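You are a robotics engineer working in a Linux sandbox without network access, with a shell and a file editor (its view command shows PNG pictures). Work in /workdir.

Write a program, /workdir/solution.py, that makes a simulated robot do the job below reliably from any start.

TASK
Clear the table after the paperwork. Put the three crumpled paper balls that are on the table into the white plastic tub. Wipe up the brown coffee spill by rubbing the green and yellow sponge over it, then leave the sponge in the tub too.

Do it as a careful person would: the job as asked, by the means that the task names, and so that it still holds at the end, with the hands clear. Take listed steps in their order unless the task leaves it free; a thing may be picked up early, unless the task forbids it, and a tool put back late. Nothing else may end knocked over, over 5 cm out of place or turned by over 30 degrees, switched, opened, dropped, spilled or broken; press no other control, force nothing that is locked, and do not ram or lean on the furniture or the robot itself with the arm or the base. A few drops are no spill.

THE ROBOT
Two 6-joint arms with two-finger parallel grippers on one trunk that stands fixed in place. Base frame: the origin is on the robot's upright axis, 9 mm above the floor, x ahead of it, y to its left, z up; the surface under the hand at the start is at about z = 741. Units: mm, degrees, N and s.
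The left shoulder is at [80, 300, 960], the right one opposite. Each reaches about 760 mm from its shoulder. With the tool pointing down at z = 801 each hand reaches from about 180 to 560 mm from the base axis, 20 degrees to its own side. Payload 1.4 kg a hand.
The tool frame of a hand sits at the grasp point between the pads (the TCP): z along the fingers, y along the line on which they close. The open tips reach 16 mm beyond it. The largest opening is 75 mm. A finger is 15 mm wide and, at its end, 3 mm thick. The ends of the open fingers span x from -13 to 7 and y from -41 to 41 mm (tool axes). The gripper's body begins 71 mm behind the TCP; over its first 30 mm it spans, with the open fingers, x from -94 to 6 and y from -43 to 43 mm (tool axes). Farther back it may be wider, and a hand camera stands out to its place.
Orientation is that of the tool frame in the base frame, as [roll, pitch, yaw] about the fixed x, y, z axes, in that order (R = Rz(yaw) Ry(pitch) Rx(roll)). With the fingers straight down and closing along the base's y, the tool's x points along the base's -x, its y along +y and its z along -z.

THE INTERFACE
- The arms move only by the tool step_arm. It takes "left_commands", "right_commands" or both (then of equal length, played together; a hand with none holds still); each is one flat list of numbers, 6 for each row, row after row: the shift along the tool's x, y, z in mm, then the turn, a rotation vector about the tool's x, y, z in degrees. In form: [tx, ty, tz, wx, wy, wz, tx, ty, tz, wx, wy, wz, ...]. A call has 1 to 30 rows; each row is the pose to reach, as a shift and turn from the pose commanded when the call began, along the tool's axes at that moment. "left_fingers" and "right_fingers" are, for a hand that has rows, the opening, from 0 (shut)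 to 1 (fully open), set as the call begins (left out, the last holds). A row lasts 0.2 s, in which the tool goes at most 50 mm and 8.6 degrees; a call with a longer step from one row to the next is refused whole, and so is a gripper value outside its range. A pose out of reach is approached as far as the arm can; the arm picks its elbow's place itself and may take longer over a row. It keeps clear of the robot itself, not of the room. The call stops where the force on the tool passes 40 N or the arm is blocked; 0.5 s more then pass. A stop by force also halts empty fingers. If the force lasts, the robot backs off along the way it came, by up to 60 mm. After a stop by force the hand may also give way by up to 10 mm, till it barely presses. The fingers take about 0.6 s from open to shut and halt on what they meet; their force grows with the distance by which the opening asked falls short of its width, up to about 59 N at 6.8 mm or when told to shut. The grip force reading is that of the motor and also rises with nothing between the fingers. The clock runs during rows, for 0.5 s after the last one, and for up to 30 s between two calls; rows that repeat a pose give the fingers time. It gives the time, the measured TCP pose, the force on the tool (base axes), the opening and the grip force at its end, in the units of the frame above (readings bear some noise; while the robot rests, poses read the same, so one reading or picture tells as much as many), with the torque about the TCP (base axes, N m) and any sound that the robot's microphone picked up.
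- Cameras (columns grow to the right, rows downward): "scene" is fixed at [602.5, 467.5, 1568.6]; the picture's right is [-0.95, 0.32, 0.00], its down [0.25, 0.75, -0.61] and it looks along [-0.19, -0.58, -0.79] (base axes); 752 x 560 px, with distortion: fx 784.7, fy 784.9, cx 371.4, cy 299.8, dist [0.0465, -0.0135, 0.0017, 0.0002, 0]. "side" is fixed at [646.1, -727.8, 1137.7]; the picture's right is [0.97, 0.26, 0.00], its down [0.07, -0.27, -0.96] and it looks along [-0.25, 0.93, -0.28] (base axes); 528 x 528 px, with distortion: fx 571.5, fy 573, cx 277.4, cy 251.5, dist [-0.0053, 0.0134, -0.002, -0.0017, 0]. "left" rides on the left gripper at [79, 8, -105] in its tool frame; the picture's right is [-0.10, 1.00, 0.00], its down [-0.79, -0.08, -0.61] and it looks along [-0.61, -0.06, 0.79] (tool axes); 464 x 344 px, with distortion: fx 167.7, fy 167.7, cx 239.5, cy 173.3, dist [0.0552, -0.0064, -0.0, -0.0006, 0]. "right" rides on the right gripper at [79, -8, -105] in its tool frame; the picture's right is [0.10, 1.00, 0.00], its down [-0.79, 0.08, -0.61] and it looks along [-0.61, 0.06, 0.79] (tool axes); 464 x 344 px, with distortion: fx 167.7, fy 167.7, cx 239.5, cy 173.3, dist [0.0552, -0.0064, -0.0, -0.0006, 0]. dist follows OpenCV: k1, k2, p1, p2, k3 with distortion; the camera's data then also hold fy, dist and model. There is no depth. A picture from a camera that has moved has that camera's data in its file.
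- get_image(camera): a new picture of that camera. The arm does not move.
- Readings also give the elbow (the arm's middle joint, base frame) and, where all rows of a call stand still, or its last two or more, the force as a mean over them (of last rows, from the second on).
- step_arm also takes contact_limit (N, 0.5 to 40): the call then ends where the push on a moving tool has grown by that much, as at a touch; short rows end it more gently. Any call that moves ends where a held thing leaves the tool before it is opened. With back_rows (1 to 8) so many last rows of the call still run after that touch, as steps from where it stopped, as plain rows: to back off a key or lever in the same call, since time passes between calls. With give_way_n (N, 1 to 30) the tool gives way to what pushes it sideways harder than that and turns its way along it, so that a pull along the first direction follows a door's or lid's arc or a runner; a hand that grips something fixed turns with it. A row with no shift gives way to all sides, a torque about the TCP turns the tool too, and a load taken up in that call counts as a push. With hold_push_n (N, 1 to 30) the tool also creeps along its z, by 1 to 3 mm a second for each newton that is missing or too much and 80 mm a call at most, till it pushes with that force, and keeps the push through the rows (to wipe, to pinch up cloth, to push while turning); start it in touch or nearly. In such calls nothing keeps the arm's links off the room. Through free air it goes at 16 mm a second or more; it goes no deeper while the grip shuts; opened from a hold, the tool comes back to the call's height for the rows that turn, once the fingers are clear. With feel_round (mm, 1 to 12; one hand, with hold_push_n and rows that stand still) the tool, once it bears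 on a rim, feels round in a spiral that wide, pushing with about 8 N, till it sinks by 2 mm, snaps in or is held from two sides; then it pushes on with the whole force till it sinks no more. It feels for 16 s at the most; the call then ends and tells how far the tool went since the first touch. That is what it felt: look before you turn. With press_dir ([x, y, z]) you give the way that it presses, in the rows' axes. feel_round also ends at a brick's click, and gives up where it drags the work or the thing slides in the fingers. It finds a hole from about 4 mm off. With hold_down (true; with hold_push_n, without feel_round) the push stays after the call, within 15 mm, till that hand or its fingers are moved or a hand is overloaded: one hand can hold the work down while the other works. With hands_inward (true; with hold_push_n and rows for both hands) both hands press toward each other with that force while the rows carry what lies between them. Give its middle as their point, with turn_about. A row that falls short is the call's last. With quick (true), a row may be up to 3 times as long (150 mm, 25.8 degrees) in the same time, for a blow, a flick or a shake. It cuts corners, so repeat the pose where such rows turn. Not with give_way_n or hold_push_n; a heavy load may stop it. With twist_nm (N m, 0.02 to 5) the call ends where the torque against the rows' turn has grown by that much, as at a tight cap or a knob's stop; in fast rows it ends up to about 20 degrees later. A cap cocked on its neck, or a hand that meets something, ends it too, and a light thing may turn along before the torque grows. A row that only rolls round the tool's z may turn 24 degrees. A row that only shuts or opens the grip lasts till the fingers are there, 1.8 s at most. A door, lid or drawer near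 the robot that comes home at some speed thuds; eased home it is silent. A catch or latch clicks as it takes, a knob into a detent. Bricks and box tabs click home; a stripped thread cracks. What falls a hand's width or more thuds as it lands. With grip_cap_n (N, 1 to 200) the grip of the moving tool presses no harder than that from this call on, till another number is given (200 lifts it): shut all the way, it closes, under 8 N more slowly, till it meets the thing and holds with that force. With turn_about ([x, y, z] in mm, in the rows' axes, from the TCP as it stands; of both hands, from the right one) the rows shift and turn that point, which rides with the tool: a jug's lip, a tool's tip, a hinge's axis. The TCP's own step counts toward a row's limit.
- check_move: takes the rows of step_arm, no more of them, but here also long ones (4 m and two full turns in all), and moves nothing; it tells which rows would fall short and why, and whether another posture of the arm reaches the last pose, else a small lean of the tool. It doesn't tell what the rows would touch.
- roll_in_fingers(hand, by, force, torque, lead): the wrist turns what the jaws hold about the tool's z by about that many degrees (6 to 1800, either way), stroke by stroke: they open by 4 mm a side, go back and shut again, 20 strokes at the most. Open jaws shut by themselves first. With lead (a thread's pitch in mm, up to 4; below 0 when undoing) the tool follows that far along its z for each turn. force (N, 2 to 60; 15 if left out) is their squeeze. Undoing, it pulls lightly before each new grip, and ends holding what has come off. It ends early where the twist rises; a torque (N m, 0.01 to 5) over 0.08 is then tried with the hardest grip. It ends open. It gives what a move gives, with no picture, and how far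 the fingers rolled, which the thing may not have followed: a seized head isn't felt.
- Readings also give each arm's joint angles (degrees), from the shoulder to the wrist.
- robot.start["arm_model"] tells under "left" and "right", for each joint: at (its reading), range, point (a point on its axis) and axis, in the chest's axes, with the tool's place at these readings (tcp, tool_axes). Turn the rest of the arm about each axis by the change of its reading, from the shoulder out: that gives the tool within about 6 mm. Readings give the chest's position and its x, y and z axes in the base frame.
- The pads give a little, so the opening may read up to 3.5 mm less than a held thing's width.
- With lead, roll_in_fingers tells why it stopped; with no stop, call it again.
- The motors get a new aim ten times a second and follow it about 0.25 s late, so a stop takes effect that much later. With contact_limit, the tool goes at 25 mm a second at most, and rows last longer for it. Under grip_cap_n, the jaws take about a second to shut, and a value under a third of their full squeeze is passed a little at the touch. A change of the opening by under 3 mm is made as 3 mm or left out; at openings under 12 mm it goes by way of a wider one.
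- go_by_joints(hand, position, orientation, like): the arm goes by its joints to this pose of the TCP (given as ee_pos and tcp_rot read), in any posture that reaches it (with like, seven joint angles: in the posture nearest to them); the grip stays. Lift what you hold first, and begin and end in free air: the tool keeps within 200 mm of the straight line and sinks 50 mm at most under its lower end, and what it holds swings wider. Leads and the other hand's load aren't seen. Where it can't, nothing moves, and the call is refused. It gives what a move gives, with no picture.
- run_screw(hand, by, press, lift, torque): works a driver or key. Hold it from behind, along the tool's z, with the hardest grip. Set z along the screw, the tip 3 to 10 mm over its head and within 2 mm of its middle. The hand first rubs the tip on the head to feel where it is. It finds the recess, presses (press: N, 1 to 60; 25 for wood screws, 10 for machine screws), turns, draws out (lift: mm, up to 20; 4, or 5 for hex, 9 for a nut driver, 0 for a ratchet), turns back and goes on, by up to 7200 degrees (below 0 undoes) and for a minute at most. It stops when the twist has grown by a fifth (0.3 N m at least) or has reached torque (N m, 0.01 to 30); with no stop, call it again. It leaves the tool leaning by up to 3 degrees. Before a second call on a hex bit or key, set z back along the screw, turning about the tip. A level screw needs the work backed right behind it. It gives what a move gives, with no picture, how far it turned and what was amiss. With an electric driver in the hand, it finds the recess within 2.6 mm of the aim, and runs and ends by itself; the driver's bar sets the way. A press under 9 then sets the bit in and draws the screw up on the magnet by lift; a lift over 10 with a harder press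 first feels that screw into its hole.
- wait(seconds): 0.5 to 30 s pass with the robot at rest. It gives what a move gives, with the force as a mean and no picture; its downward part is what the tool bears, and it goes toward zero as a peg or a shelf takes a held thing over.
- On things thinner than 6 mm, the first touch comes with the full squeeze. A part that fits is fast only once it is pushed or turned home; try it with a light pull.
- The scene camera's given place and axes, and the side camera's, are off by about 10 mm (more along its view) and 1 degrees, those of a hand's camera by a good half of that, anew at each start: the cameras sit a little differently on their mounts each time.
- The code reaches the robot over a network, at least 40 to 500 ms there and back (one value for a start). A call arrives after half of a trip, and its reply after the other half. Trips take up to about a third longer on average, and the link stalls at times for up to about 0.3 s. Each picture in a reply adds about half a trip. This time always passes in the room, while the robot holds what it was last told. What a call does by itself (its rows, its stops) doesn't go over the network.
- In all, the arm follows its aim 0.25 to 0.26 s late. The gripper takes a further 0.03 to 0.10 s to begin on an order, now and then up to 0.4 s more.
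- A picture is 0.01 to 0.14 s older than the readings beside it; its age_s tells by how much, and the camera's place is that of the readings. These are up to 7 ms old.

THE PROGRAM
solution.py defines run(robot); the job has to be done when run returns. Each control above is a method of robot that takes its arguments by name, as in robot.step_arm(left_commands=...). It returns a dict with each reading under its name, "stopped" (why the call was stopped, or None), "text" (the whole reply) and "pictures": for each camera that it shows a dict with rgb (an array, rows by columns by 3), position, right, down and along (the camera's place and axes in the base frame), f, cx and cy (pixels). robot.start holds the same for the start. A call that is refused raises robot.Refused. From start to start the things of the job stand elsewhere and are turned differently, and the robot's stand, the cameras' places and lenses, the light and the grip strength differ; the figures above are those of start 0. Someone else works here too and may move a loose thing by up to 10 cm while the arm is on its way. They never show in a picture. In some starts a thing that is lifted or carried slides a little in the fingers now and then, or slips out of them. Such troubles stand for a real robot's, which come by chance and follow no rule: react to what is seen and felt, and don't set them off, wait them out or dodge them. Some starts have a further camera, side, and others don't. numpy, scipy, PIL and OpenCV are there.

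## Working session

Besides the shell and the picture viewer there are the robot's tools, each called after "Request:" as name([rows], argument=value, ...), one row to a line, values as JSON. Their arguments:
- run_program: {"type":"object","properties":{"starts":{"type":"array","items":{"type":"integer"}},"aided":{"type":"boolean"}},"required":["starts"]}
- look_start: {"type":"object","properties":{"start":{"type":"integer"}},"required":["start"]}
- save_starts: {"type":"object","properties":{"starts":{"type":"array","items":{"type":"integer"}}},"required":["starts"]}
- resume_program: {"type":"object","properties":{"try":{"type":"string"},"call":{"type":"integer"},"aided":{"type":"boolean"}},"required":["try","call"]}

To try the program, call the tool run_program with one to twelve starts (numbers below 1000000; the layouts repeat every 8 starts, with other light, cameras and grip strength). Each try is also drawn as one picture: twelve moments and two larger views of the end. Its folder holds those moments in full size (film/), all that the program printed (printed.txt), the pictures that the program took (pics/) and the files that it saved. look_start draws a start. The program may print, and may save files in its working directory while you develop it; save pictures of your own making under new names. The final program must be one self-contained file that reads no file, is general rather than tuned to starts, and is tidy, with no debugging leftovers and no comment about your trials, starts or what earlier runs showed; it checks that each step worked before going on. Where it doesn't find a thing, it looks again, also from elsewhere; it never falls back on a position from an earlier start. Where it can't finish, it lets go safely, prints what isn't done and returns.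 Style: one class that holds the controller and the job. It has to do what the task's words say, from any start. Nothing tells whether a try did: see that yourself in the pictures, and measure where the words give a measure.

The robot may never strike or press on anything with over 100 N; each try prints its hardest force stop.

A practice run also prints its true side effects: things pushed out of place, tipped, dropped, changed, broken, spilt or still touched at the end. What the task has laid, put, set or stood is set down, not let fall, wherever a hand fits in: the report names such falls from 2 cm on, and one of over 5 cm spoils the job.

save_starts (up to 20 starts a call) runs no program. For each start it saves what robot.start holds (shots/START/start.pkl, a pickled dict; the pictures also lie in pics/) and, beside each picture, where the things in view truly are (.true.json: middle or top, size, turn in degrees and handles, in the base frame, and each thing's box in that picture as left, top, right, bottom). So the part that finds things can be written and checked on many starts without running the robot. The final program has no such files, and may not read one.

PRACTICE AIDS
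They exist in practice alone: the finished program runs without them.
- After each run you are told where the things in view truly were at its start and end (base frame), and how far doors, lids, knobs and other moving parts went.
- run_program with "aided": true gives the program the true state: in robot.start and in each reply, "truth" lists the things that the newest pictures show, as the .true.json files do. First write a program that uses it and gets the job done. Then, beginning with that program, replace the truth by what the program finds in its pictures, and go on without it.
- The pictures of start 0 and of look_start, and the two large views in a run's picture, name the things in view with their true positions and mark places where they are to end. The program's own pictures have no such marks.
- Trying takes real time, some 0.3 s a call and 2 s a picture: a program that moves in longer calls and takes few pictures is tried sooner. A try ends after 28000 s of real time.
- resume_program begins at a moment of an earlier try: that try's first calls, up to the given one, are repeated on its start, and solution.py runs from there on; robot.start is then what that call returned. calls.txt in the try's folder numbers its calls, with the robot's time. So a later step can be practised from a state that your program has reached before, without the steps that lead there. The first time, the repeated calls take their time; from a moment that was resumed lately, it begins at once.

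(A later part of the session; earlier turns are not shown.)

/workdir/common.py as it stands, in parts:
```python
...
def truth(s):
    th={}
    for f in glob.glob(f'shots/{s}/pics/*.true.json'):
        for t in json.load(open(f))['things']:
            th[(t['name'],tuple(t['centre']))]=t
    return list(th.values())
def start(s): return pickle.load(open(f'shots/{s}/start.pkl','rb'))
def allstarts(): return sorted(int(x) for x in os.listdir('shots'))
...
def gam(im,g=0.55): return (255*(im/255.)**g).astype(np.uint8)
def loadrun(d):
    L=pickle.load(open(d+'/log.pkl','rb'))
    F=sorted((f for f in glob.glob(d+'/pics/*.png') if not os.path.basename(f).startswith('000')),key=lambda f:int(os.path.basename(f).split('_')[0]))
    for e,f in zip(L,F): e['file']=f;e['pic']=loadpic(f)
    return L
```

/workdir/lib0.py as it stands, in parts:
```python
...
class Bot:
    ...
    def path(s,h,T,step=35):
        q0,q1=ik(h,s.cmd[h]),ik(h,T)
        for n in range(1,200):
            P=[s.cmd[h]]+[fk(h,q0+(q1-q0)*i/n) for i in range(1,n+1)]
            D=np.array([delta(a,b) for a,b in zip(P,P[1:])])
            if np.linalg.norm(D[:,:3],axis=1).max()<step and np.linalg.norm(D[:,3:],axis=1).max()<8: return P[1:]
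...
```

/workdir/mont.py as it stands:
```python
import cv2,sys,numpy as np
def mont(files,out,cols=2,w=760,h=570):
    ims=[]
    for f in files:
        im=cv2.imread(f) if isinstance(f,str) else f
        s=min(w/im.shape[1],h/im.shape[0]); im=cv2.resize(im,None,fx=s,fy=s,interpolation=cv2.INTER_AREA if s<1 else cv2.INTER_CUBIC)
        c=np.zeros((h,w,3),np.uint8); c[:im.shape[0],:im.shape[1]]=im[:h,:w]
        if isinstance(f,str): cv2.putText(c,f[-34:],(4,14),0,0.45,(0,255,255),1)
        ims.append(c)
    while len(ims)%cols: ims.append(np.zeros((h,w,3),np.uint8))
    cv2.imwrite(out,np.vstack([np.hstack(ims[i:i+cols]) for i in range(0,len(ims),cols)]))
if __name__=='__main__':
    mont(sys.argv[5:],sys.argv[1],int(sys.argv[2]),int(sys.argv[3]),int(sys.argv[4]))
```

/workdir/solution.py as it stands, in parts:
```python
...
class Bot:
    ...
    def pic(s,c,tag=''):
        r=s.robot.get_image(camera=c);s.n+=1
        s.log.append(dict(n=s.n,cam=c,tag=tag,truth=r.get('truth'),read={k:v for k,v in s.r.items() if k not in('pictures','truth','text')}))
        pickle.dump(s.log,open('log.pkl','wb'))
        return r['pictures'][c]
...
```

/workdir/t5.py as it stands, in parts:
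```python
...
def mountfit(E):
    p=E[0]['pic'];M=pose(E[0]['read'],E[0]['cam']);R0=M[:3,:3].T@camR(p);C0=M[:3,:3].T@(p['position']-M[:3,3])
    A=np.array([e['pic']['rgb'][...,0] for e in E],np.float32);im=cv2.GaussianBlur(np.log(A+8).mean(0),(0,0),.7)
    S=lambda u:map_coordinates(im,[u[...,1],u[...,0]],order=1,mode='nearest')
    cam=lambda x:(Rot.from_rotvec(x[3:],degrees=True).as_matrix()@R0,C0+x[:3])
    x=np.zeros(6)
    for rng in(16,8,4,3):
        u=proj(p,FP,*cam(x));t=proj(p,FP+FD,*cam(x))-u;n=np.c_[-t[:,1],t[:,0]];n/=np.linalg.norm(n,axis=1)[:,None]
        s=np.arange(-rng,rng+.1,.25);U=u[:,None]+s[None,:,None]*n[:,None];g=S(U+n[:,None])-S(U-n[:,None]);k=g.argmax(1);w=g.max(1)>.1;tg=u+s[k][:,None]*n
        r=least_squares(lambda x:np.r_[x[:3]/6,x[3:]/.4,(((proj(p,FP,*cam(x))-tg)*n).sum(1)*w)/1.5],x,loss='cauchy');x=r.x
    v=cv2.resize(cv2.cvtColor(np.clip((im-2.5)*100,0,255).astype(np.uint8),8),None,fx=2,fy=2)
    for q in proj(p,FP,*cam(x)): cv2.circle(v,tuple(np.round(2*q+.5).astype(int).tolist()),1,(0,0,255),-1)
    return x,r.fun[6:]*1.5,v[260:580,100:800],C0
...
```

View /workdir/v/a.png

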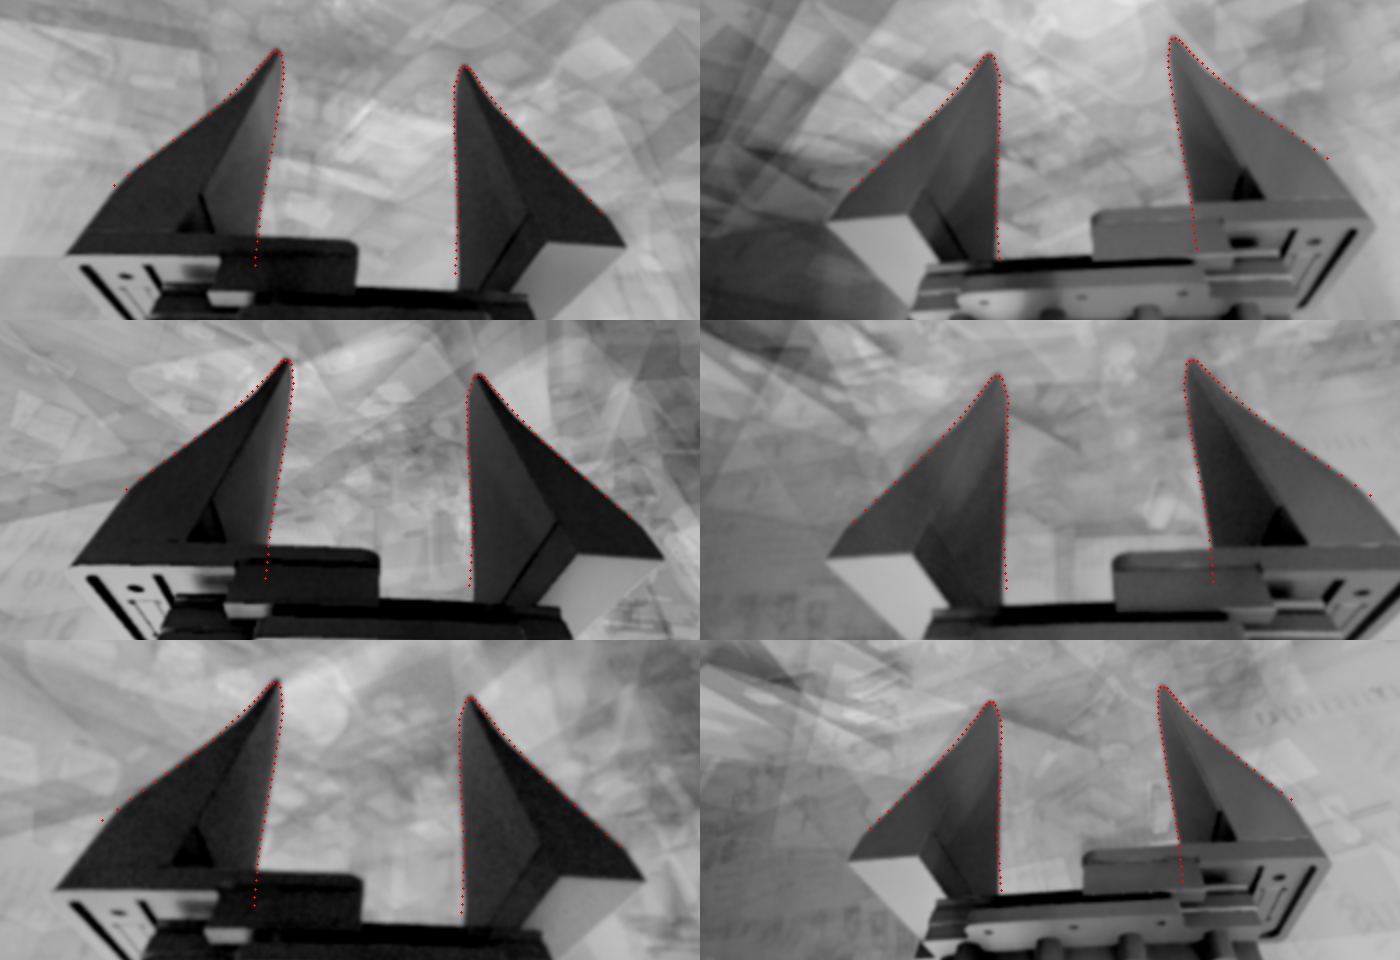

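```bash
cd /workdir
mkdir -p src; cat > src/1head.py <<'E'
"""Clears a desk: three paper balls go into the tub, the coffee is wiped up, and the sponge follows.

Lengths are in mm and angles in degrees. Poses are 4 x 4 matrices in the base frame. A "posture" is
[azimuth, shoulder, elbow, wrist pitch, wrist swing, wrist roll] of one arm.
"""
from types import SimpleNamespace

import cv2
import numpy as np
from scipy import ndimage, optimize
from scipy.spatial.transform import Rotation

HANDS = ("left", "right")
UP = np.array([0.0, 0.0, 1.0])
FINGERS_DOWN = np.diag([-1.0, 1.0, -1.0])

# The robot.
SHOULDER_OFFSET = 20.0
LINKS = np.array([264.0, 252.2, 74.0])
ELBOW_STRAIGHT = 13.74
WRIST_TO_TCP = np.array([44.0, 0.0, 166.3])
POSTURE_MIN = np.array([-110.0, -40.0, 22.0, -86.0, -60.0, -114.0])
POSTURE_MAX = np.array([110.0, 114.0, 168.0, 86.0, 60.0, 114.0])
LOOKOUT = np.array([0.0, 5.0, 75.0, 84.0, 0.0, 0.0])
FOLDED = np.array([0.0, -20.0, 115.0, 84.0, 0.0, 0.0])
FULL_OPENING = 75.0
BASE_PLATE = np.array([[-60.0, -405.0, 835.0], [172.0, 405.0, 895.0]])
# Outline of an open finger as the hand's camera sees it, in tool axes.
FINGER_OUTLINE = np.array([(7, 62, -52), (7, 49.5, -22), (7, 43.5, 0), (7, 40.5, 15), (6, 37.5, 16),
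                           (-6, 37.5, 16), (-21, 38, -3), (-38, 39, -26), (-50, 39.5, -33)])

# The things.
DESK_HEIGHT_GUESS = 745.0
TUB_HALF, TUB_CORNER, TUB_HEIGHT, TUB_FLOOR = np.array([135.0, 85.0]), 42.0, 100.0, 4.0
SPONGE_HALF, SPONGE_HEIGHT = np.array([45.0, 30.0]), 30.0
BALL_COUNT, BALL_RADIUS, BALL_MIDDLE = 3, 25.0, 21.0
WORK_AREA = np.array([[110.0, -850.0], [900.0, 850.0]])


def turn(axis, degrees):
    """Rotation matrices about the axis "x", "y" or "z"."""
    angle = np.radians(degrees)
    k = "xyz".index(axis)
    i, j = (k + 1) % 3, (k + 2) % 3
    matrix = np.zeros(np.shape(angle) + (3, 3))
    matrix[..., k, k] = 1
    matrix[..., i, i] = matrix[..., j, j] = np.cos(angle)
    matrix[..., j, i] = np.sin(angle)
    matrix[..., i, j] = -np.sin(angle)
    return matrix


def frame(position, axes=np.eye(3)):
    pose = np.zeros(np.broadcast_shapes(np.shape(position)[:-1], axes.shape[:-2]) + (4, 4))
    pose[..., :3, :3], pose[..., :3, 3], pose[..., 3, 3] = axes, position, 1
    return pose


def nudge(step):
    """The pose that a shift and a rotation vector stand for."""
    return frame(step[..., :3], Rotation.from_rotvec(step[..., 3:], degrees=True).as_matrix())


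def step_between(a, b):
    """Shift and rotation vector from pose a to pose b, in the axes of a."""
    change = np.linalg.inv(a) @ b
    return np.concatenate([change[..., :3, 3], Rotation.from_matrix(change[..., :3, :3]).as_rotvec(degrees=True)], -1)


def shifted(pose, shift):
    return frame(pose[..., :3, 3] + shift, pose[..., :3, :3])


def carry(pose, points):
    """Points that are given in the axes of a pose, or of many poses."""
    return points @ np.swapaxes(pose[..., :3, :3], -1, -2) + pose[..., None, :3, 3]


def length(vectors):
    return np.linalg.norm(vectors, axis=-1)


def unit(vectors):
    return vectors / (length(vectors)[..., None] + 1e-9)


def combinations(*ranges):
    return np.stack(np.meshgrid(*ranges, indexing="ij"), -1).reshape(-1, len(ranges)).astype(float)


def level_grid(low, high, z, cell):
    """Points of a level plane, indexed by x and then y."""
    x, y = np.meshgrid(np.arange(low[0], high[0], cell), np.arange(low[1], high[1], cell), indexing="ij")
    return np.stack([x, y, np.full(x.shape, z)], -1)


def outside_box(points, half, corner):
    """Signed distance from the outline of a rounded rectangle about the origin."""
    x, y = np.abs(points[..., 0]) - half[0] + corner, np.abs(points[..., 1]) - half[1] + corner
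    return np.hypot(np.maximum(x, 0), np.maximum(y, 0)) + np.minimum(np.maximum(x, y), 0) - corner


def trace(corners, spacing):
    """Evenly spaced points along a chain of corners, and the chain's direction at each."""
    run = np.r_[0, np.cumsum(length(np.diff(corners, axis=0)))]
    stops = np.arange(spacing / 2, run[-1] - 0.1, spacing)
    here, ahead = (np.stack([np.interp(at, run, c) for c in corners.T], -1) for at in (stops, stops + 0.1))
    return here, unit(ahead - here)


def box_outline(half, corner, spacing):
    """Points and directions round a level rounded rectangle, counter-clockwise."""
    spokes = turn("z", np.add.outer([0, 90, 180, 270], np.linspace(0.1, 89.9, 10)).ravel())[:, :, 0]
    corners = np.sign(spokes) * np.r_[half - corner, 0] + corner * spokes
    return trace(np.r_[corners, corners[:1]], spacing)


RIM, RIM_RUN = box_outline(TUB_HALF, TUB_CORNER, 8.0)


E
cat > src/3see.py <<'E'
    # ------------------------------------------------------------------ cameras

    def look(self, *cameras):
        """New views from these cameras."""
        return [self.make_view(name, self.robot.get_image(camera=name)["pictures"][name]) for name in cameras]

    def make_view(self, name, picture):
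        postures = {hand: self.posture_of(hand, self.read_pose(hand)) for hand in HANDS}
        openings = {hand: self.opening(hand) for hand in HANDS}
        rgb = cv2.GaussianBlur(np.asarray(picture["rgb"], np.float32), (0, 0), 0.7)
        view = SimpleNamespace(name=name, picture=picture, told=self.told_pose(picture), log=np.log(rgb + 6),
                               postures=postures, openings=openings)
        self.place_view(view)
        return view

    @staticmethod
    def told_pose(picture):
        axes = np.array([picture["right"], picture["down"], picture["along"]], float).T
        return frame(picture["position"], Rotation.from_matrix(axes).as_matrix())

    def camera_pose(self, view, error):
        """Where the camera truly is if its readings are off by this error."""
        if view.name not in HANDS:
            return view.told @ nudge(error)
        tool = view.told @ np.linalg.inv(self.told_mount[view.name])
        return self.corrected(view.name, tool, error) @ self.mount[view.name]

    def place_view(self, view):
        """Gives a view its calibrated pose and marks the pixels that the robot does not cover."""
        view.pose = self.camera_pose(view, self.error[view.name])
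        solids = [combinations(*BASE_PLATE.T)]
        for hand in HANDS:
            solids += self.arm_solids(hand, view.postures[hand], view.openings[hand], hand == view.name)
        view.free = 1 - self.silhouette(view, solids)

    def silhouette(self, view, solids):
        mask = np.zeros(view.log.shape[:2], np.float32)
        for corners in solids:
            points = np.linspace(corners[:, None], corners[None], 5).reshape(-1, 3)
            pixels = self.project(view, points)
            pixels = pixels[pixels[:, 0] > -9000]
            if len(pixels) > 2:
                cv2.fillConvexPoly(mask, cv2.convexHull(np.round(pixels).astype(np.int32)), 1)
        return mask

    @staticmethod
    def project(view, points, pose=None):
        """Pixels of points; those far outside the field of view get a large negative value."""
        picture = view.picture
        local = carry(np.linalg.inv(view.pose if pose is None else pose), points)
        depth = np.maximum(local[..., 2], 1e-3)
        x, y = local[..., 0] / depth, local[..., 1] / depth
        k1, k2, p1, p2, k3 = picture.get("dist", np.zeros(5))
        r2 = x * x + y * y
        radial = 1 + r2 * (k1 + r2 * (k2 + r2 * k3))
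        u = picture["f"] * (x * radial + 2 * p1 * x * y + p2 * (r2 + 2 * x * x)) + picture["cx"]
        v = picture.get("fy", picture["f"]) * (y * radial + p1 * (r2 + 2 * y * y) + 2 * p2 * x * y) + picture["cy"]
        field = 1.5 * (np.hypot(*view.log.shape[:2]) / 2 / picture["f"]) ** 2 + 0.5
        return np.where((r2 < field)[..., None], np.stack([u, v], -1), -1e4)

    @staticmethod
    def sample(image, pixels):
        return ndimage.map_coordinates(image, [pixels[..., 1], pixels[..., 0]], order=1)

    def open_desk(self, view):
        """Mask of the pixels that neither the robot nor the tub covers."""
        shell = np.r_[RIM[::4] * 1.03, RIM[::4] * [0.9, 0.84, 0] - TUB_HEIGHT * UP]
        return view.free * (1 - self.silhouette(view, [carry(self.tub, shell)]))

    def overlay(self, views, images, masks, grid):
        """The weighted mean of what the views show at the grid's points, and where any shows something."""
        total, weights = 0, 1e-9
        for view, image, mask in zip(views, images, masks):
            pixels = self.project(view, grid)
            weight = (self.sample(mask, pixels) > 0.99) * self.worth(view, grid)
            total, weights = total + weight * self.sample(image, pixels), weights + weight
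        return (total / weights).astype(np.float32), weights > 1e-6

    @staticmethod
    def worth(view, points):
        """How well a view places points on a level plane: pixels per mm, less for a slanting look."""
        ray = view.pose[:3, 3] - points
        return view.picture["f"] * np.maximum(ray[..., 2], 1) / length(ray) ** 2

    def find_edges(self, view, image, points, runs, pose, reach, least):
        """For each point of an outline, the steepest fall of the image from its left to its right."""
        pixels = self.project(view, points, pose)
        along = unit(self.project(view, points + runs, pose) - pixels)
        normals = np.stack([-along[:, 1], along[:, 0]], -1)
        line = pixels[:, None] + np.arange(-reach, reach + 0.1, 0.25)[:, None] * normals[:, None]
        fall = self.sample(image, line - normals[:, None]) - self.sample(image, line + normals[:, None])
        best = line[np.arange(len(line)), fall.argmax(1)]
        return SimpleNamespace(pixels=best, normals=normals, found=fall.max(1) > least, line=line)

    def edge_misses(self, view, edges, points, pose):
        misses = ((self.project(view, points, pose) - edges.pixels) * edges.normals).sum(-1)
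        return np.clip(misses[edges.found], -60, 60)

    @staticmethod
    def solve(misses, guess, spread):
        """Robust least squares for unknowns that are expected near zero, with this spread."""
        def residuals(x):
            miss = misses(x)
            return np.r_[x / spread, np.sign(miss) * np.sqrt(np.log1p(miss * miss))]
        return optimize.least_squares(residuals, guess, x_scale=spread, ftol=1e-5, max_nfev=40).x

    # ------------------------------------------------------------------ calibration

    def calibrate_mount(self, hand, views):
        """Places the camera on its hand by the outline of the open fingers, which all views share."""
        darkness = -np.mean([view.log[..., 0] for view in views], 0)
        chains = (trace(FINGER_OUTLINE, 3.0), trace(FINGER_OUTLINE[::-1] * [1, -1, 1], 3.0))
        points, runs = (np.concatenate(part) for part in zip(*chains))
        view, told = views[0], self.told_mount[hand]
        error = np.zeros(6)
        for reach in (20, 10, 5, 3):
            edges = self.find_edges(view, darkness, points, runs, told @ nudge(error), reach, 0.08)
            error = self.solve(lambda x: self.edge_misses(view, edges, points, told @ nudge(x)) / (0.4 * reach),
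                               error, np.array([4, 4, 8, 0.3, 0.3, 0.3]))
        if (np.abs(self.edge_misses(view, edges, points, told @ nudge(error))) < 1.5).sum() > 0.5 * len(points):
            self.mount[hand] = told @ nudge(error)

    def rim_edges(self, view, tub, pose, reach):
        edges = self.find_edges(view, np.exp(view.log[..., 2] / 2), carry(tub, RIM), RIM_RUN @ tub[:3, :3].T,
                                pose, reach, 0.7)
        edges.visible = self.sample(view.free, edges.line).min(1) > 0.99
        edges.found &= edges.visible
        return edges

    def lock_on_rim(self, view):
        """The rim's edges in a view whose pose is only roughly known, or None."""
        rim = carry(self.tub, RIM)
        outward = np.cross(RIM_RUN @ self.tub[:3, :3].T, UP)
        ray = self.tub[:3, 3] - view.pose[:3, 3]
        across = unit(np.cross(ray, UP))
        slide = np.arange(-66, 67, 6) / length(ray)
        turns = combinations(slide, slide, np.radians(np.arange(-9, 10, 3)))
        turns = Rotation.from_rotvec(turns @ [across, np.cross(unit(ray), across), unit(ray)]).as_matrix()
        poses = frame(view.pose[:3, 3], turns @ view.pose[:3, :3])
        inner, outer = (self.project(view, rim + side * outward, poses) for side in (-6, 8))
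        shown = np.minimum(self.sample(view.free, inner), self.sample(view.free, outer)) > 0.99
        contrast = self.sample(view.log[..., 2], inner) - self.sample(view.log[..., 2], outer)
        pose = poses[(np.clip(contrast, -0.3, 0.6) * shown).sum(1).argmax()]
        error = np.zeros(6)
        for reach in (8, 5, 3, 2):
            edges = self.rim_edges(view, self.tub, pose @ nudge(error), reach)
            error = self.solve(lambda x: self.edge_misses(view, edges, rim, pose @ nudge(x)) / (0.3 * reach),
                               error, np.array([15, 15, 20, 3, 3, 3.0]))
        fitting = (np.abs(self.edge_misses(view, edges, rim, pose @ nudge(error))) < 1.2).sum()
        return edges if fitting > max(0.4 * len(rim), 0.65 * edges.visible.sum()) else None

    def calibrate(self, views):
        """Finds the desk's height and the errors of all cameras and hands from the rim of the tub.

        Returns the names of the cameras whose views agree with the result.
        """
        names = sorted({view.name for view in views})
        spread = [[40, 40, 15, 5]] + [[3, 3, 3, 3, 2, 4] if n in HANDS else [8, 8, 16, 1, 1, 1] for n in names]
        spread = np.concatenate(spread).astype(float)
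        rough = self.tub

        def unpack(x):
            return shifted(rough @ frame(np.zeros(3), turn("z", x[3])), x[:3]), dict(zip(names, x[4:].reshape(-1, 6)))

        def misses(x):
            tub, errors = unpack(x)
            return [self.edge_misses(view, edges, carry(tub, RIM), self.camera_pose(view, errors[view.name]))
                    for view, edges in sightings]

        sightings = [(view, edges) for view in views if (edges := self.lock_on_rim(view))]
        if not sightings:
            return set()
        x = np.zeros(len(spread))
        for scale in (20.0, 4.0, 2.0, 2.0):
            x = self.solve(lambda x: np.concatenate(misses(x)) / scale, x, spread)
            self.tub, errors = unpack(x)
            self.error.update(errors)
            for view in views:
                self.place_view(view)
            if scale < 5:
                sightings = [(view, self.rim_edges(view, self.tub, view.pose, 4)) for view in views]
        self.desk = self.tub[2, 3] - TUB_HEIGHT
        agreeing = [view for view, miss in zip(views, misses(x)) if (np.abs(miss) < 1.5).sum() > 0.4 * len(RIM)]
        for name in {view.name for view in agreeing}:
            self.white[name] = np.mean([self.rim_colour(view) for view in agreeing if view.name == name], 0)
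        return {view.name for view in agreeing}

    def rim_colour(self, view):
        """Logarithmic colour cast of a view, taken from the white of the tub."""
        pixels = self.project(view, carry(self.tub, np.concatenate([RIM * size for size in (0.96, 0.8, 0.5)])))
        pixels = pixels[self.sample(view.free, pixels) > 0.99]
        colours = np.stack([self.sample(view.log[..., c], pixels) for c in range(3)], -1)
        colours = colours[colours.max(1) <= max(np.log(245), np.percentile(colours.max(1), 15))]
        return np.median(colours - colours.mean(1, keepdims=True), 0)

    # ------------------------------------------------------------------ finding things

    def colours(self, view):
        """Logarithmic red, green and blue without the camera's colour cast."""
        return np.moveaxis(view.log - self.white[view.name].astype(np.float32), -1, 0)

    def search_tub(self, views, area):
        """The likeliest pose of the tub's rim within an area, and how much of its outline shows there."""
        cell = 4.0
        grid = level_grid(area[0] - 160, area[1] + 160, self.desk + TUB_HEIGHT, cell)
        slopes, count = 0, 0
        for view in views:
            pixels = self.project(view, grid)
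            shown = ndimage.binary_erosion(self.sample(view.free, pixels) > 0.99, iterations=2)
            slope = np.stack(np.gradient(cv2.GaussianBlur(self.sample(view.log[..., 2], pixels), (0, 0), 1.0)), -1)
            slopes = slopes + shown[..., None] * slope / np.hypot(length(slope), 0.1)[..., None]
            count = count + shown
        slopes = (slopes / np.maximum(count, 1)[..., None]).astype(np.float32)
        best = (-1.0, None)
        for yaw in range(0, 180, 3):
            axes = turn("z", yaw)
            kernel = np.zeros((81, 81, 2), np.float32)
            spots = np.round(RIM @ axes.T / cell).astype(int) + 40
            np.add.at(kernel, (spots[:, 0], spots[:, 1]), np.cross(UP, RIM_RUN @ axes.T)[:, :2] / len(RIM))
            score = cv2.matchTemplate(slopes, kernel, cv2.TM_CCORR)
            i, j = np.unravel_index(score.argmax(), score.shape)
            if score[i, j] > best[0]:
                best = (score[i, j], frame(grid[i + 40, j + 40], axes))
        return best

    def track_tub(self, views):
        """Updates the tub's pose from calibrated views; tells whether they show it well enough."""
        _, rough = self.search_tub(views, self.tub[:2, 3] + np.array([[-140.0], [140.0]]))

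        def moved(x):
            return rough @ frame(x[:3], turn("z", x[3]))

        def misses(x):
            return np.concatenate([self.edge_misses(view, found, carry(moved(x), RIM), view.pose)
                                   for view, found in zip(views, edges)])

        x = np.zeros(4)
        for reach in (8, 4):
            edges = [self.rim_edges(view, moved(x), view.pose, reach) for view in views]
            x = self.solve(lambda x: misses(x) / 2, x, np.array([8, 8, 3, 3.0]))
        found, visible = np.any([e.found for e in edges], 0), np.any([e.visible for e in edges], 0)
        pinned = np.linalg.eigvalsh(RIM_RUN[found, :2].T @ RIM_RUN[found, :2])[0]
        if pinned < 7 or found.sum() < 0.7 * visible.sum() or np.median(np.abs(misses(x))) > 1.5:
            return False
        self.tub = moved(x * [1, 1, 0, 1])
        return True

E
cat > src/2arm.py <<'E'
class DeskClearer:
    """Controls both arms, finds the things with the cameras and does the job."""

    def __init__(self, robot):
        self.robot = robot
        self.reading = robot.start
        pictures = robot.start["pictures"]
        self.fixed_cameras = [name for name in pictures if name not in HANDS]
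        self.error = {name: np.zeros(6) for name in pictures}
        self.white = {name: np.array([-0.1, -0.03, 0.13]) for name in pictures}
        self.shoulder = {hand: self.shoulder_of(robot.start, hand) for hand in HANDS}
        self.aim = {hand: self.read_pose(hand) for hand in HANDS}
        self.told_mount = {hand: np.linalg.inv(self.aim[hand]) @ self.told_pose(pictures[hand]) for hand in HANDS}
        self.mount = dict(self.told_mount)
        self.desk = DESK_HEIGHT_GUESS
        self.tub = None

    # ------------------------------------------------------------------ kinematics

    @staticmethod
    def shoulder_of(start, hand):
        """The point of the arm's upright first axis that is level with its second."""
        first, second = start["arm_model"][hand]["point"][:2]
        return np.array(start["chest position"]) + [first[0], first[1], second[2]]

    def wrist_of(self, hand, poses):
        """The wrist's place from the shoulder, the arm's azimuth, and the tool's pitch, swing and roll."""
        wrist = poses[..., :3, 3] - poses[..., :3, :3] @ WRIST_TO_TCP - self.shoulder[hand]
        azimuth = np.degrees(np.arctan2(wrist[..., 1], wrist[..., 0]))
        m = turn("z", -azimuth) @ poses[..., :3, :3] @ FINGERS_DOWN
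        angles = [np.arctan2(m[..., 0, 2], m[..., 2, 2]), -np.arcsin(np.clip(m[..., 1, 2], -1, 1)),
                  np.arctan2(m[..., 1, 0], m[..., 1, 1])]
        return wrist, azimuth, np.degrees(np.stack(angles, -1))

    @staticmethod
    def tool_axes(azimuth, pitch, swing, roll):
        return turn("z", azimuth) @ turn("y", pitch) @ turn("x", swing) @ turn("z", roll) @ FINGERS_DOWN

    def posture_of(self, hand, poses):
        """Inverse kinematics; a pose beyond reach gives a straight elbow, which is outside the limits."""
        wrist, azimuth, angles = self.wrist_of(hand, poses)
        pitch, swing, roll = np.moveaxis(angles, -1, 0)
        upper, fore, last = LINKS
        out = length(wrist[..., :2]) - SHOULDER_OFFSET + last * np.sin(np.radians(pitch))
        up = wrist[..., 2] + last * np.cos(np.radians(pitch))
        bend = np.arccos(np.clip((out ** 2 + up ** 2 - upper ** 2 - fore ** 2) / (2 * upper * fore), -1, 1))
        shoulder = np.degrees(np.arctan2(out, up) - np.arctan2(fore * np.sin(bend), upper + fore * np.cos(bend)))
        elbow = np.degrees(bend) + ELBOW_STRAIGHT
        return np.stack([azimuth, shoulder, elbow, 180 + pitch - shoulder - elbow, swing, roll], -1)

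    def link_ends(self, hand, postures):
        """Shoulder, elbow, end of the forearm and wrist."""
        slopes = np.radians(np.cumsum(postures[..., 1:4], -1) - [0, ELBOW_STRAIGHT, 0])
        links = LINKS[:, None] * np.stack([np.sin(slopes), 0 * slopes, np.cos(slopes)], -1)
        ends = np.cumsum(np.concatenate([0 * links[..., :1, :], links], -2), -2) + [SHOULDER_OFFSET, 0, 0]
        return carry(frame(self.shoulder[hand], turn("z", postures[..., 0])), ends)

    def pose_of(self, hand, postures):
        axes = self.tool_axes(postures[..., 0], postures[..., 1:4].sum(-1) - 180, postures[..., 4], postures[..., 5])
        return frame(self.link_ends(hand, postures)[..., 3, :] + axes @ WRIST_TO_TCP, axes)

    def corrected(self, hand, poses, error):
        """Poses with a shift and an error in the wrist's pitch, swing and roll added."""
        _, azimuth, angles = self.wrist_of(hand, poses)
        return frame(poses[..., :3, 3] + error[:3], self.tool_axes(azimuth, *np.moveaxis(angles + error[3:], -1, 0)))

    def posture_for(self, hand, poses):
        """The postures that truly bring the tool to these poses."""
        return self.posture_of(hand, self.corrected(hand, poses, -self.error[hand]))

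    def true_pose(self, hand, postures):
        return self.corrected(hand, self.pose_of(hand, postures), self.error[hand])

    def read_pose(self, hand):
        axes = Rotation.from_euler("xyz", self.reading[hand + "_tcp_rot"], degrees=True).as_matrix()
        return frame(self.reading[hand + "_ee_pos"], axes)

    def tool(self, hand):
        """Where the tool truly is now."""
        return self.corrected(hand, self.read_pose(hand), self.error[hand])

    def opening(self, hand):
        return self.reading[hand + "_grip_width"]

    def azimuth(self, hand, point):
        x, y = point[:2] - self.shoulder[hand][:2]
        return np.degrees(np.arctan2(y, x))

    def arm_solids(self, hand, posture, opening, own_camera):
        """Corners of convex solids that enclose an arm; for its own camera only the gripper, and tightly."""
        tool = self.true_pose(hand, posture)
        if own_camera:
            finger = np.array([(9, -2, 18), (9, 5, 18), (-8, -2, 18), (9, 29, -60), (9, -2, -60), (-66, -2, -60)])
            fingers = [(finger + [0, opening / 2, 0]) * [1, side, 1] for side in (-1, 1)]
            return [carry(tool, solid) for solid in fingers + [combinations([-95, 9], [-66, 66], [-50, -130])]]
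        parts = [combinations([-12, 15], [-52, 52], [24, -50]), combinations([-102, 15], [-72, 72], [-25, -90]),
                 combinations([-85, -5], [-40, 40], [-90, -200]), combinations([0, 110], [-28, 28], [-95, -140])]
        ends = self.link_ends(hand, posture)
        cube = combinations(*[[-1, 1]] * 3) @ turn("z", posture[0]).T
        links = [np.r_[ends[i] + size * cube, ends[i + 1] + size * cube] for i, size in enumerate((42, 58, 62))]
        return [carry(tool, part) for part in parts] + links

E
cat > build.py <<'E'
import glob,sys
s=''.join(open(f).read() for f in sorted(glob.glob('src/[0-9]*.py')))
open('sol.py','w').write(s)
if len(sys.argv)>1: open('solution.py','w').write(s+(open('src/dev.py').read() if sys.argv[1]=='dev' else ''))
E
cat > t6.py <<'E'
from common import *
import sol,time,sys
from sol import *
np.set_printoptions(precision=1,suppress=True,linewidth=200)
def survey(d):
    s=int(d.split('start')[1]);J=DeskClearer(SimpleNamespace(start=start(s)));V=[]
    for e in loadrun(d):
        if e['tag']: continue
        J.reading=e['read'];V.append(J.make_view(e['cam'],e['pic']))
    R=[J.search_tub([v],WORK_AREA) for v in V[:2]];J.tub=R[0][1]
    for h in HANDS: J.calibrate_mount(h,[v for v in V if v.name==h])
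    for v in V: J.place_view(v)
    ok=J.calibrate(V)
    return s,J,V,R,ok
if __name__=='__main__':
  for d in sorted(glob.glob('runs/00[56]*')):
    t=time.time();s,J,V,R,ok=survey(d);tub=[t for t in truth(s) if t['name']=='white tub'][0];c=np.array(tub['centre'])+[0,0,50]
    err=lambda T:np.r_[T[:3,3]-c,(np.degrees(np.arctan2(T[1,0],T[0,0]))-tub['yaw']+90)%180-90]
    print(s,[(round(float(a),2),err(b)) for a,b in R],len(ok),'tub',err(J.tub),'L',J.error['left'],'R',J.error['right'],round(time.time()-t,1))
    T0=J.tub;o=[]
    for v in V:
        J.tub=T0;k=J.track_tub([v]);o.append(length(J.tub[:2,3]-T0[:2,3]) if k else -1)
    J.tub=T0;print('   track',np.array(o),{k:(100*w).round() for k,w in J.white.items()})
    pickle.dump((J,V),open(f'v/cal{s}.pkl','wb'))
E
python3 build.py; python3 t6.py
```

```text
0 [(0.95, array([-6., 10.,  4., -1.])), (0.79, array([  6., -22.,   4.,  -1.]))] 4 tub [-9.   0.9 -1.6 -0.4] L [-3.1  1.3 -0.8  1.3 -2.   0.1] R [ 3.5 -2.2 -1.7  3.6  0.3  2.3] 3.6
   track [ 0.1  0.5  7.7  5.1  1.4  4.6 -1.   9.5  2.1  4.8  2.7  0.8  2.6  5.9  1.8  0.4] {'scene': array([-17.,  -7.,  24.], dtype=float32), 'right': array([-12.,  -3.,  15.], dtype=float32), 'left': array([-13.,  -3.,  16.], dtype=float32), 'side': array([-11.,  -4.,  14.], dtype=float32)}
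1 [(0.95, array([ 0., -6.,  4., -1.])), (0.82, array([ 16., -30.,   4.,   2.]))] 4 tub [-5.  -5.9 -0.6 -0.6] L [ 3.  -4.7 -0.3  2.4 -1.4  0.9] R [-2.3  3.  -3.4  0.7  2.   2.5] 3.5
   track [0.1 3.4 7.  2.3 3.  1.4 2.7 2.8 4.2 2.  5.1 3.  0.9 3.6 4.2 1.6] {'scene': array([-15.,  -3.,  19.], dtype=float32), 'right': array([-14.,  -3.,  17.], dtype=float32), 'left': array([-8., -3., 11.], dtype=float32), 'side': array([-15.,  -3.,  19.], dtype=float32)}
2 [(0.95, array([  4., -32.,   3.,   0.])), (0.25, array([ -24., -496.,    3.,   39.]))] 3 tub [ 0.   1.2 -3.6 -1.2] L [-1.8 -2.   2.6 -3.1  2.3 -1.4] R [ 1.8 -0.3 -3.3  2.2  1.6 -5.9] 3.5
   track [ 0.6 -1.  10.6  6.3  5.4  1.   5.6  7.1  5.1  1.5  2.1 -1.  -1.   4.8  3.  -1. ] {'scene': array([-9., -3., 12.], dtype=float32), 'right': array([-9., -5., 13.], dtype=float32), 'left': array([-4., -4.,  7.], dtype=float32), 'side': array([-10.,  -3.,  13.])}
3 [(0.91, array([-14.,  -1.,  -7.,   1.])), (0.46, array([258., 283.,  -7., -89.]))] 4 tub [-6.9  1.6 -0.1 -0.5] L [-3.8  1.7  0.5  1.5  0.4 -2.6] R [ 3.9 -5.3 -3.   6.  -0.2  3.5] 3.7
   track [2.2 2.2 8.8 8.2 4.1 1.3 3.2 3.2 2.  3.1 3.3 1.3 0.5 4.6 5.3 1.8] {'scene': array([-12.,  -4.,  16.], dtype=float32), 'right': array([-13.,  -4.,  17.], dtype=float32), 'left': array([-10.,  -3.,  13.], dtype=float32), 'side': array([-14.,  -3.,  17.], dtype=float32)}
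34 [(0.79, array([-11., -15.,  -7.,   0.])), (0.85, array([-7.,  9., -7.,  0.]))] 4 tub [-3.7  1.3 -2.7 -0.5] L [-1.6 -3.4  0.1 -2.2  2.6 -1. ] R [ 1.4  1.6 -1.4  2.5  1.3 -6.1] 3.4
   track [ 0.1  0.6 10.2  5.2  3.7  1.8  5.7  5.3  1.3  2.3  1.9  0.3  1.5  3.1  2.8  0.5] {'scene': array([-9., -4., 13.], dtype=float32), 'right': array([-11.,  -3.,  14.], dtype=float32), 'left': array([-8., -3., 11.], dtype=float32), 'side': array([-12.,  -4.,  17.], dtype=float32)}
4 [(0.9, array([-10.,  35.,   1.,   0.])), (0.95, array([14., 35.,  1.,  0.]))] 4 tub [ 2.3  5.8 -3.9 -0.7] L [-0.  -5.7 -2.1 -4.5 -1.7  3.8] R [ 1.3  7.8 -1.  -2.7 -0.5 -0.7] 3.8
   track [0.8 0.  0.5 1.7 1.2 1.  3.4 3.1 1.3 1.9 7.8 2.8 1.9 6.2 8.5 6.2] {'scene': array([-12.,  -1.,  13.], dtype=float32), 'right': array([-10.,  -3.,  13.], dtype=float32), 'left': array([-5., -2.,  7.], dtype=float32), 'side': array([-5., -2.,  7.], dtype=float32)}
5 [(0.96, array([-7., -1.,  2.,  0.])), (0.45, array([241., 255.,   2., -87.]))] 3 tub [-4.2  3.3  0.  -0.4] L [-4.7 -0.   1.7 -1.2  0.2 -0.2] R [ 3.5 -1.8 -3.4  3.   0.9  5.3] 3.8
   track [ 0.1 -1.   3.8  5.8  2.4  0.8  6.   4.   0.9  1.5  1.   1.   0.7  1.8  2.3  0.8] {'scene': array([-8., -4., 13.], dtype=float32), 'right': array([-8., -5., 13.], dtype=float32), 'left': array([-6., -4., 10.], dtype=float32), 'side': array([-10.,  -3.,  13.])}
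```

```bash
cd /workdir; cat > t7.py <<'E'
from common import *
from sol import *
import sys
os.makedirs('cal',exist_ok=True)
for s in allstarts():
    if os.path.exists(f'cal/s{s}.pkl'): continue
    d=start(s);J=DeskClearer(SimpleNamespace(start=d));tub=[t for t in truth(s) if t['name']=='white tub'][0]
    T=frame(np.array(tub['centre'])+[0,0,48],turn('z',tub['yaw']));V=[J.make_view(n,p) for n,p in d['pictures'].items()];out={}
    for v in V:
        if v.name in HANDS: continue
        J.tub=T
        if J.calibrate([v]):
            P=T@np.linalg.inv(J.tub)@v.pose;out[v.name]=(step_between(v.told,P),J.white[v.name])
    pickle.dump((T,out),open(f'cal/s{s}.pkl','wb'))
E
cat >> common.py <<'E'
def shot(s):
    from sol import DeskClearer,SimpleNamespace
    d=start(s);J=DeskClearer(SimpleNamespace(start=d));J.tub,out=pickle.load(open(f'cal/s{s}.pkl','rb'));J.desk=J.tub[2,3]-98
    for n,(e,w) in out.items(): J.error[n]=e;J.white[n]=w
    return J,[J.make_view(n,d['pictures'][n]) for n in out]
def patch(J,v,c,ext=45,n=60):
    from sol import unit,UP
    r=unit(np.array(c,float)-v.pose[:3,3]);a=unit(np.cross(r,UP));b=np.cross(r,a);t=np.linspace(-ext,ext,n)
    u=J.project(v,c+t[None,:,None]*a+t[:,None,None]*b).astype(np.float32)
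    im=cv2.remap(v.picture['rgb'],u[...,0],u[...,1],cv2.INTER_LINEAR)
    return np.clip((im+6.)*np.exp(-J.white[v.name])-6,0,255).astype(np.uint8)[...,::-1]
E
python3 t7.py; cat > t8.py <<'E'
from common import *
from sol import *
from mont import mont
rng=np.random.default_rng(0);A=[];B=[]
for s in allstarts():
    J,V=shot(s)
    for v in V:
        m=J.open_desk(v)
        for t in truth(s):
            if t['name']=='paper ball' and J.sample(m,J.project(v,np.array([t['centre']])))[0]>.5: A.append(gam(patch(J,v,t['centre']),.8))
for f in glob.glob('v/cal*.pkl'):
    J,V=pickle.load(open(f,'rb'));s=int(f[5:-4])
    for v in V[2:]:
        m=J.open_desk(v)
        for t in truth(s):
            if t['name']=='paper ball' and J.sample(m,J.project(v,np.array([t['centre']])))[0]>.5: B.append(gam(patch(J,v,t['centre']),.8))
print(len(A),len(B))
mont([A[i] for i in rng.permutation(len(A))[:120]]+[B[i] for i in rng.permutation(len(B))[:80]],'v/a.png',20,62,62)
E
python3 t8.py
```

```text
211 223
```

View /workdir/v/a.png

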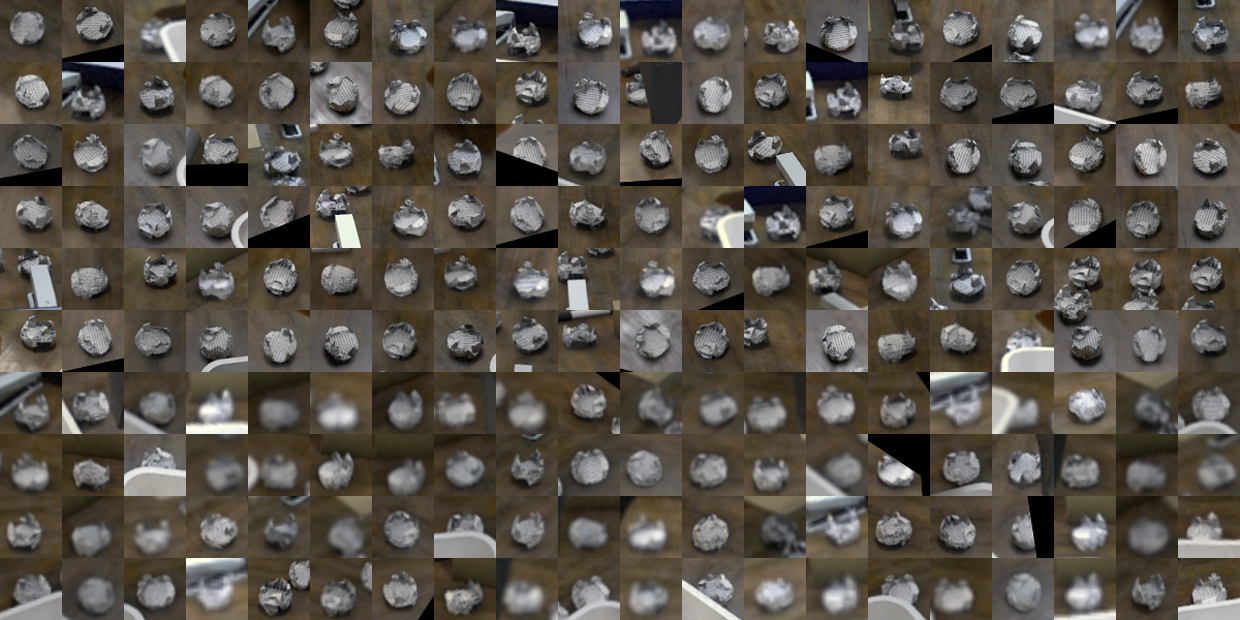

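```bash
cd /workdir; cat > t9.py <<'E'
from common import *
from sol import *
from mont import mont
np.set_printoptions(precision=2,suppress=True,linewidth=200)
RAD=np.array([6,13,19,30,36.]);ANG=np.arange(16)*np.pi/8
def feats(J,v,C):
    r,g,b=J.colours(v);m=J.open_desk(v)
    ray=unit(C-v.pose[:3,3]);a=unit(np.cross(ray,UP));d=np.cross(ray,a)*(0.86+0.14*np.abs(ray[:,2:]))
    X=C[:,None,None]+RAD[None,:,None,None]*(np.cos(ANG)[:,None]*a[:,None]+np.sin(ANG)[:,None]*d[:,None])[:,None]
    u=J.project(v,X);B=J.sample(b,u);N=J.sample(np.hypot(b-r,1.5*(g-(r+b)/2)),u);M=J.sample(m,u).min(1)>.99
    w=M/np.maximum(M.sum(1,keepdims=True),1)
    P=B-1.5*np.clip(N,.08,.5)
    con=np.minimum(P[:,1],P[:,2])*.5+P[:,2]*.5-np.maximum(P[:,3],P[:,4])
    top=np.maximum((P[:,:2].mean(1)*w).sum(1)-(P[:,3:].mean(1)*w).sum(1),.5)
    rough=np.abs(B-(np.roll(B,1,2)+np.roll(B,-1,2))/2)
    F=np.c_[(np.clip(con/top[:,None]/.5,-.5,1)*w).sum(1),(N[:,:2].mean(1)*w).sum(1),top,np.log(np.median(rough[:,0],1)+.004),np.log(np.median(rough[:,1],1)+.004),np.log(np.median(rough[:,3:],(1,2))+.004),B[:,0].mean(1)-B[:,1].mean(1),B[:,1].mean(1)-B[:,2].mean(1),np.median(B[:,3]-B[:,4],1),np.abs((P[:,2]*np.exp(2j*ANG)).mean(1))/top,M.mean(1),v.picture['f']/length(C-v.pose[:3,3])]
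    return F
def run(J,v,T,s):
    G=level_grid(*WORK_AREA,J.desk+22,4.);u=J.project(v,G);r,g,b=J.colours(v)
    k=(J.sample(J.open_desk(v),u)>.99)&(J.sample(np.abs(b-r),u)<.3)&(np.minimum(length(G[...,:2]-[60,300]),length(G[...,:2]-[60,-300]))<830)
    S=np.full(k.shape,-1.);F=feats(J,v,G[k]);S[k]=np.where(F[:,-2]>.6,F[:,0],-1);S=ndimage.gaussian_filter(S,.7)
    pk=(S==ndimage.maximum_filter(S,17))&(S>.3);C=G[pk];out=[]
    Bs=np.array([t['centre'] for t in T if t['name']=='paper ball'])
    if len(C):
      for c,f in zip(C,feats(J,v,C)):
        e=length(np.cross(Bs-c,unit(c-v.pose[:3,3]))).min();out.append((s,v.name,c,f,e,gam(patch(J,v,c),.8)))
    miss=[(s,v.name,gam(patch(J,v,b),.8)) for b,f in zip(Bs,feats(J,v,Bs)) if f[-2]>.8 and not any(length(np.cross(b-c,unit(c-v.pose[:3,3])))<18 for c in C)]
    return out,miss
if __name__=='__main__':
  A=[];MS=[]
  for s in allstarts():
    J,V=shot(s)
    for v in V: a,m=run(J,v,truth(s),s);A+=a;MS+=m
  for f in glob.glob('v/cal*.pkl'):
    J,V=pickle.load(open(f,'rb'));s=int(f[5:-4])
    for v in V: a,m=run(J,v,truth(s),s);A+=a;MS+=m
  pickle.dump(A,open('v/cands.pkl','wb'))
  pos=sorted([a for a in A if a[4]<18],key=lambda a:a[3][0]);neg=sorted([a for a in A if a[4]>30],key=lambda a:-a[3][0])
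  print(len(pos),len(neg),len(MS))
  for n,X in(('pos',pos),('neg',neg[:100])): print(n);print(np.percentile([a[3] for a in X],[2,10,50,90,98],axis=0))
  def lab(a): im=a[5].copy();cv2.putText(im,'%.2f'%a[3][0],(0,9),0,.35,(0,255,255));return im
  mont([lab(a) for a in pos[:40]+neg[:100]]+[m[2] for m in MS[:20]],'v/a.png',20,62,62)
E
time python3 t9.py
```

```text
431 3368 30
pos
[[ 0.52  0.02  0.53 -4.84 -4.   -3.1  -0.11 -0.13 -0.11  0.01  0.62  0.23]
 [ 0.72  0.02  0.99 -4.6  -3.46 -2.76  0.04 -0.   -0.07  0.03  0.69  0.27]
 [ 0.94  0.04  1.58 -3.76 -2.67 -2.28  0.14  0.17  0.01  0.07  1.    0.44]
 [ 1.    0.08  1.95 -2.78 -1.76 -1.81  0.35  0.31  0.18  0.17  1.    0.8 ]
 [ 1.    0.14  2.12 -2.13 -1.43 -1.39  0.51  0.56  0.34  0.36  1.    0.9 ]]
neg
[[ 0.9   0.03  0.55 -5.29 -4.61 -2.78 -0.01  0.06 -0.06  0.02  0.62  0.17]
 [ 0.9   0.06  0.72 -5.21 -4.41 -2.53  0.01  0.08  0.02  0.03  0.68  0.21]
 [ 0.92  0.13  1.24 -4.96 -3.9  -2.16  0.04  0.16  0.22  0.09  1.    0.31]
 [ 0.95  0.19  1.53 -4.56 -3.3  -1.77  0.15  0.29  0.3   0.18  1.    0.62]
 [ 0.98  0.23  1.77 -4.04 -3.1  -1.54  0.18  0.86  0.36  0.24  1.    0.66]]
real	0m32.416s
user	0m30.101s
sys	0m2.507s
```

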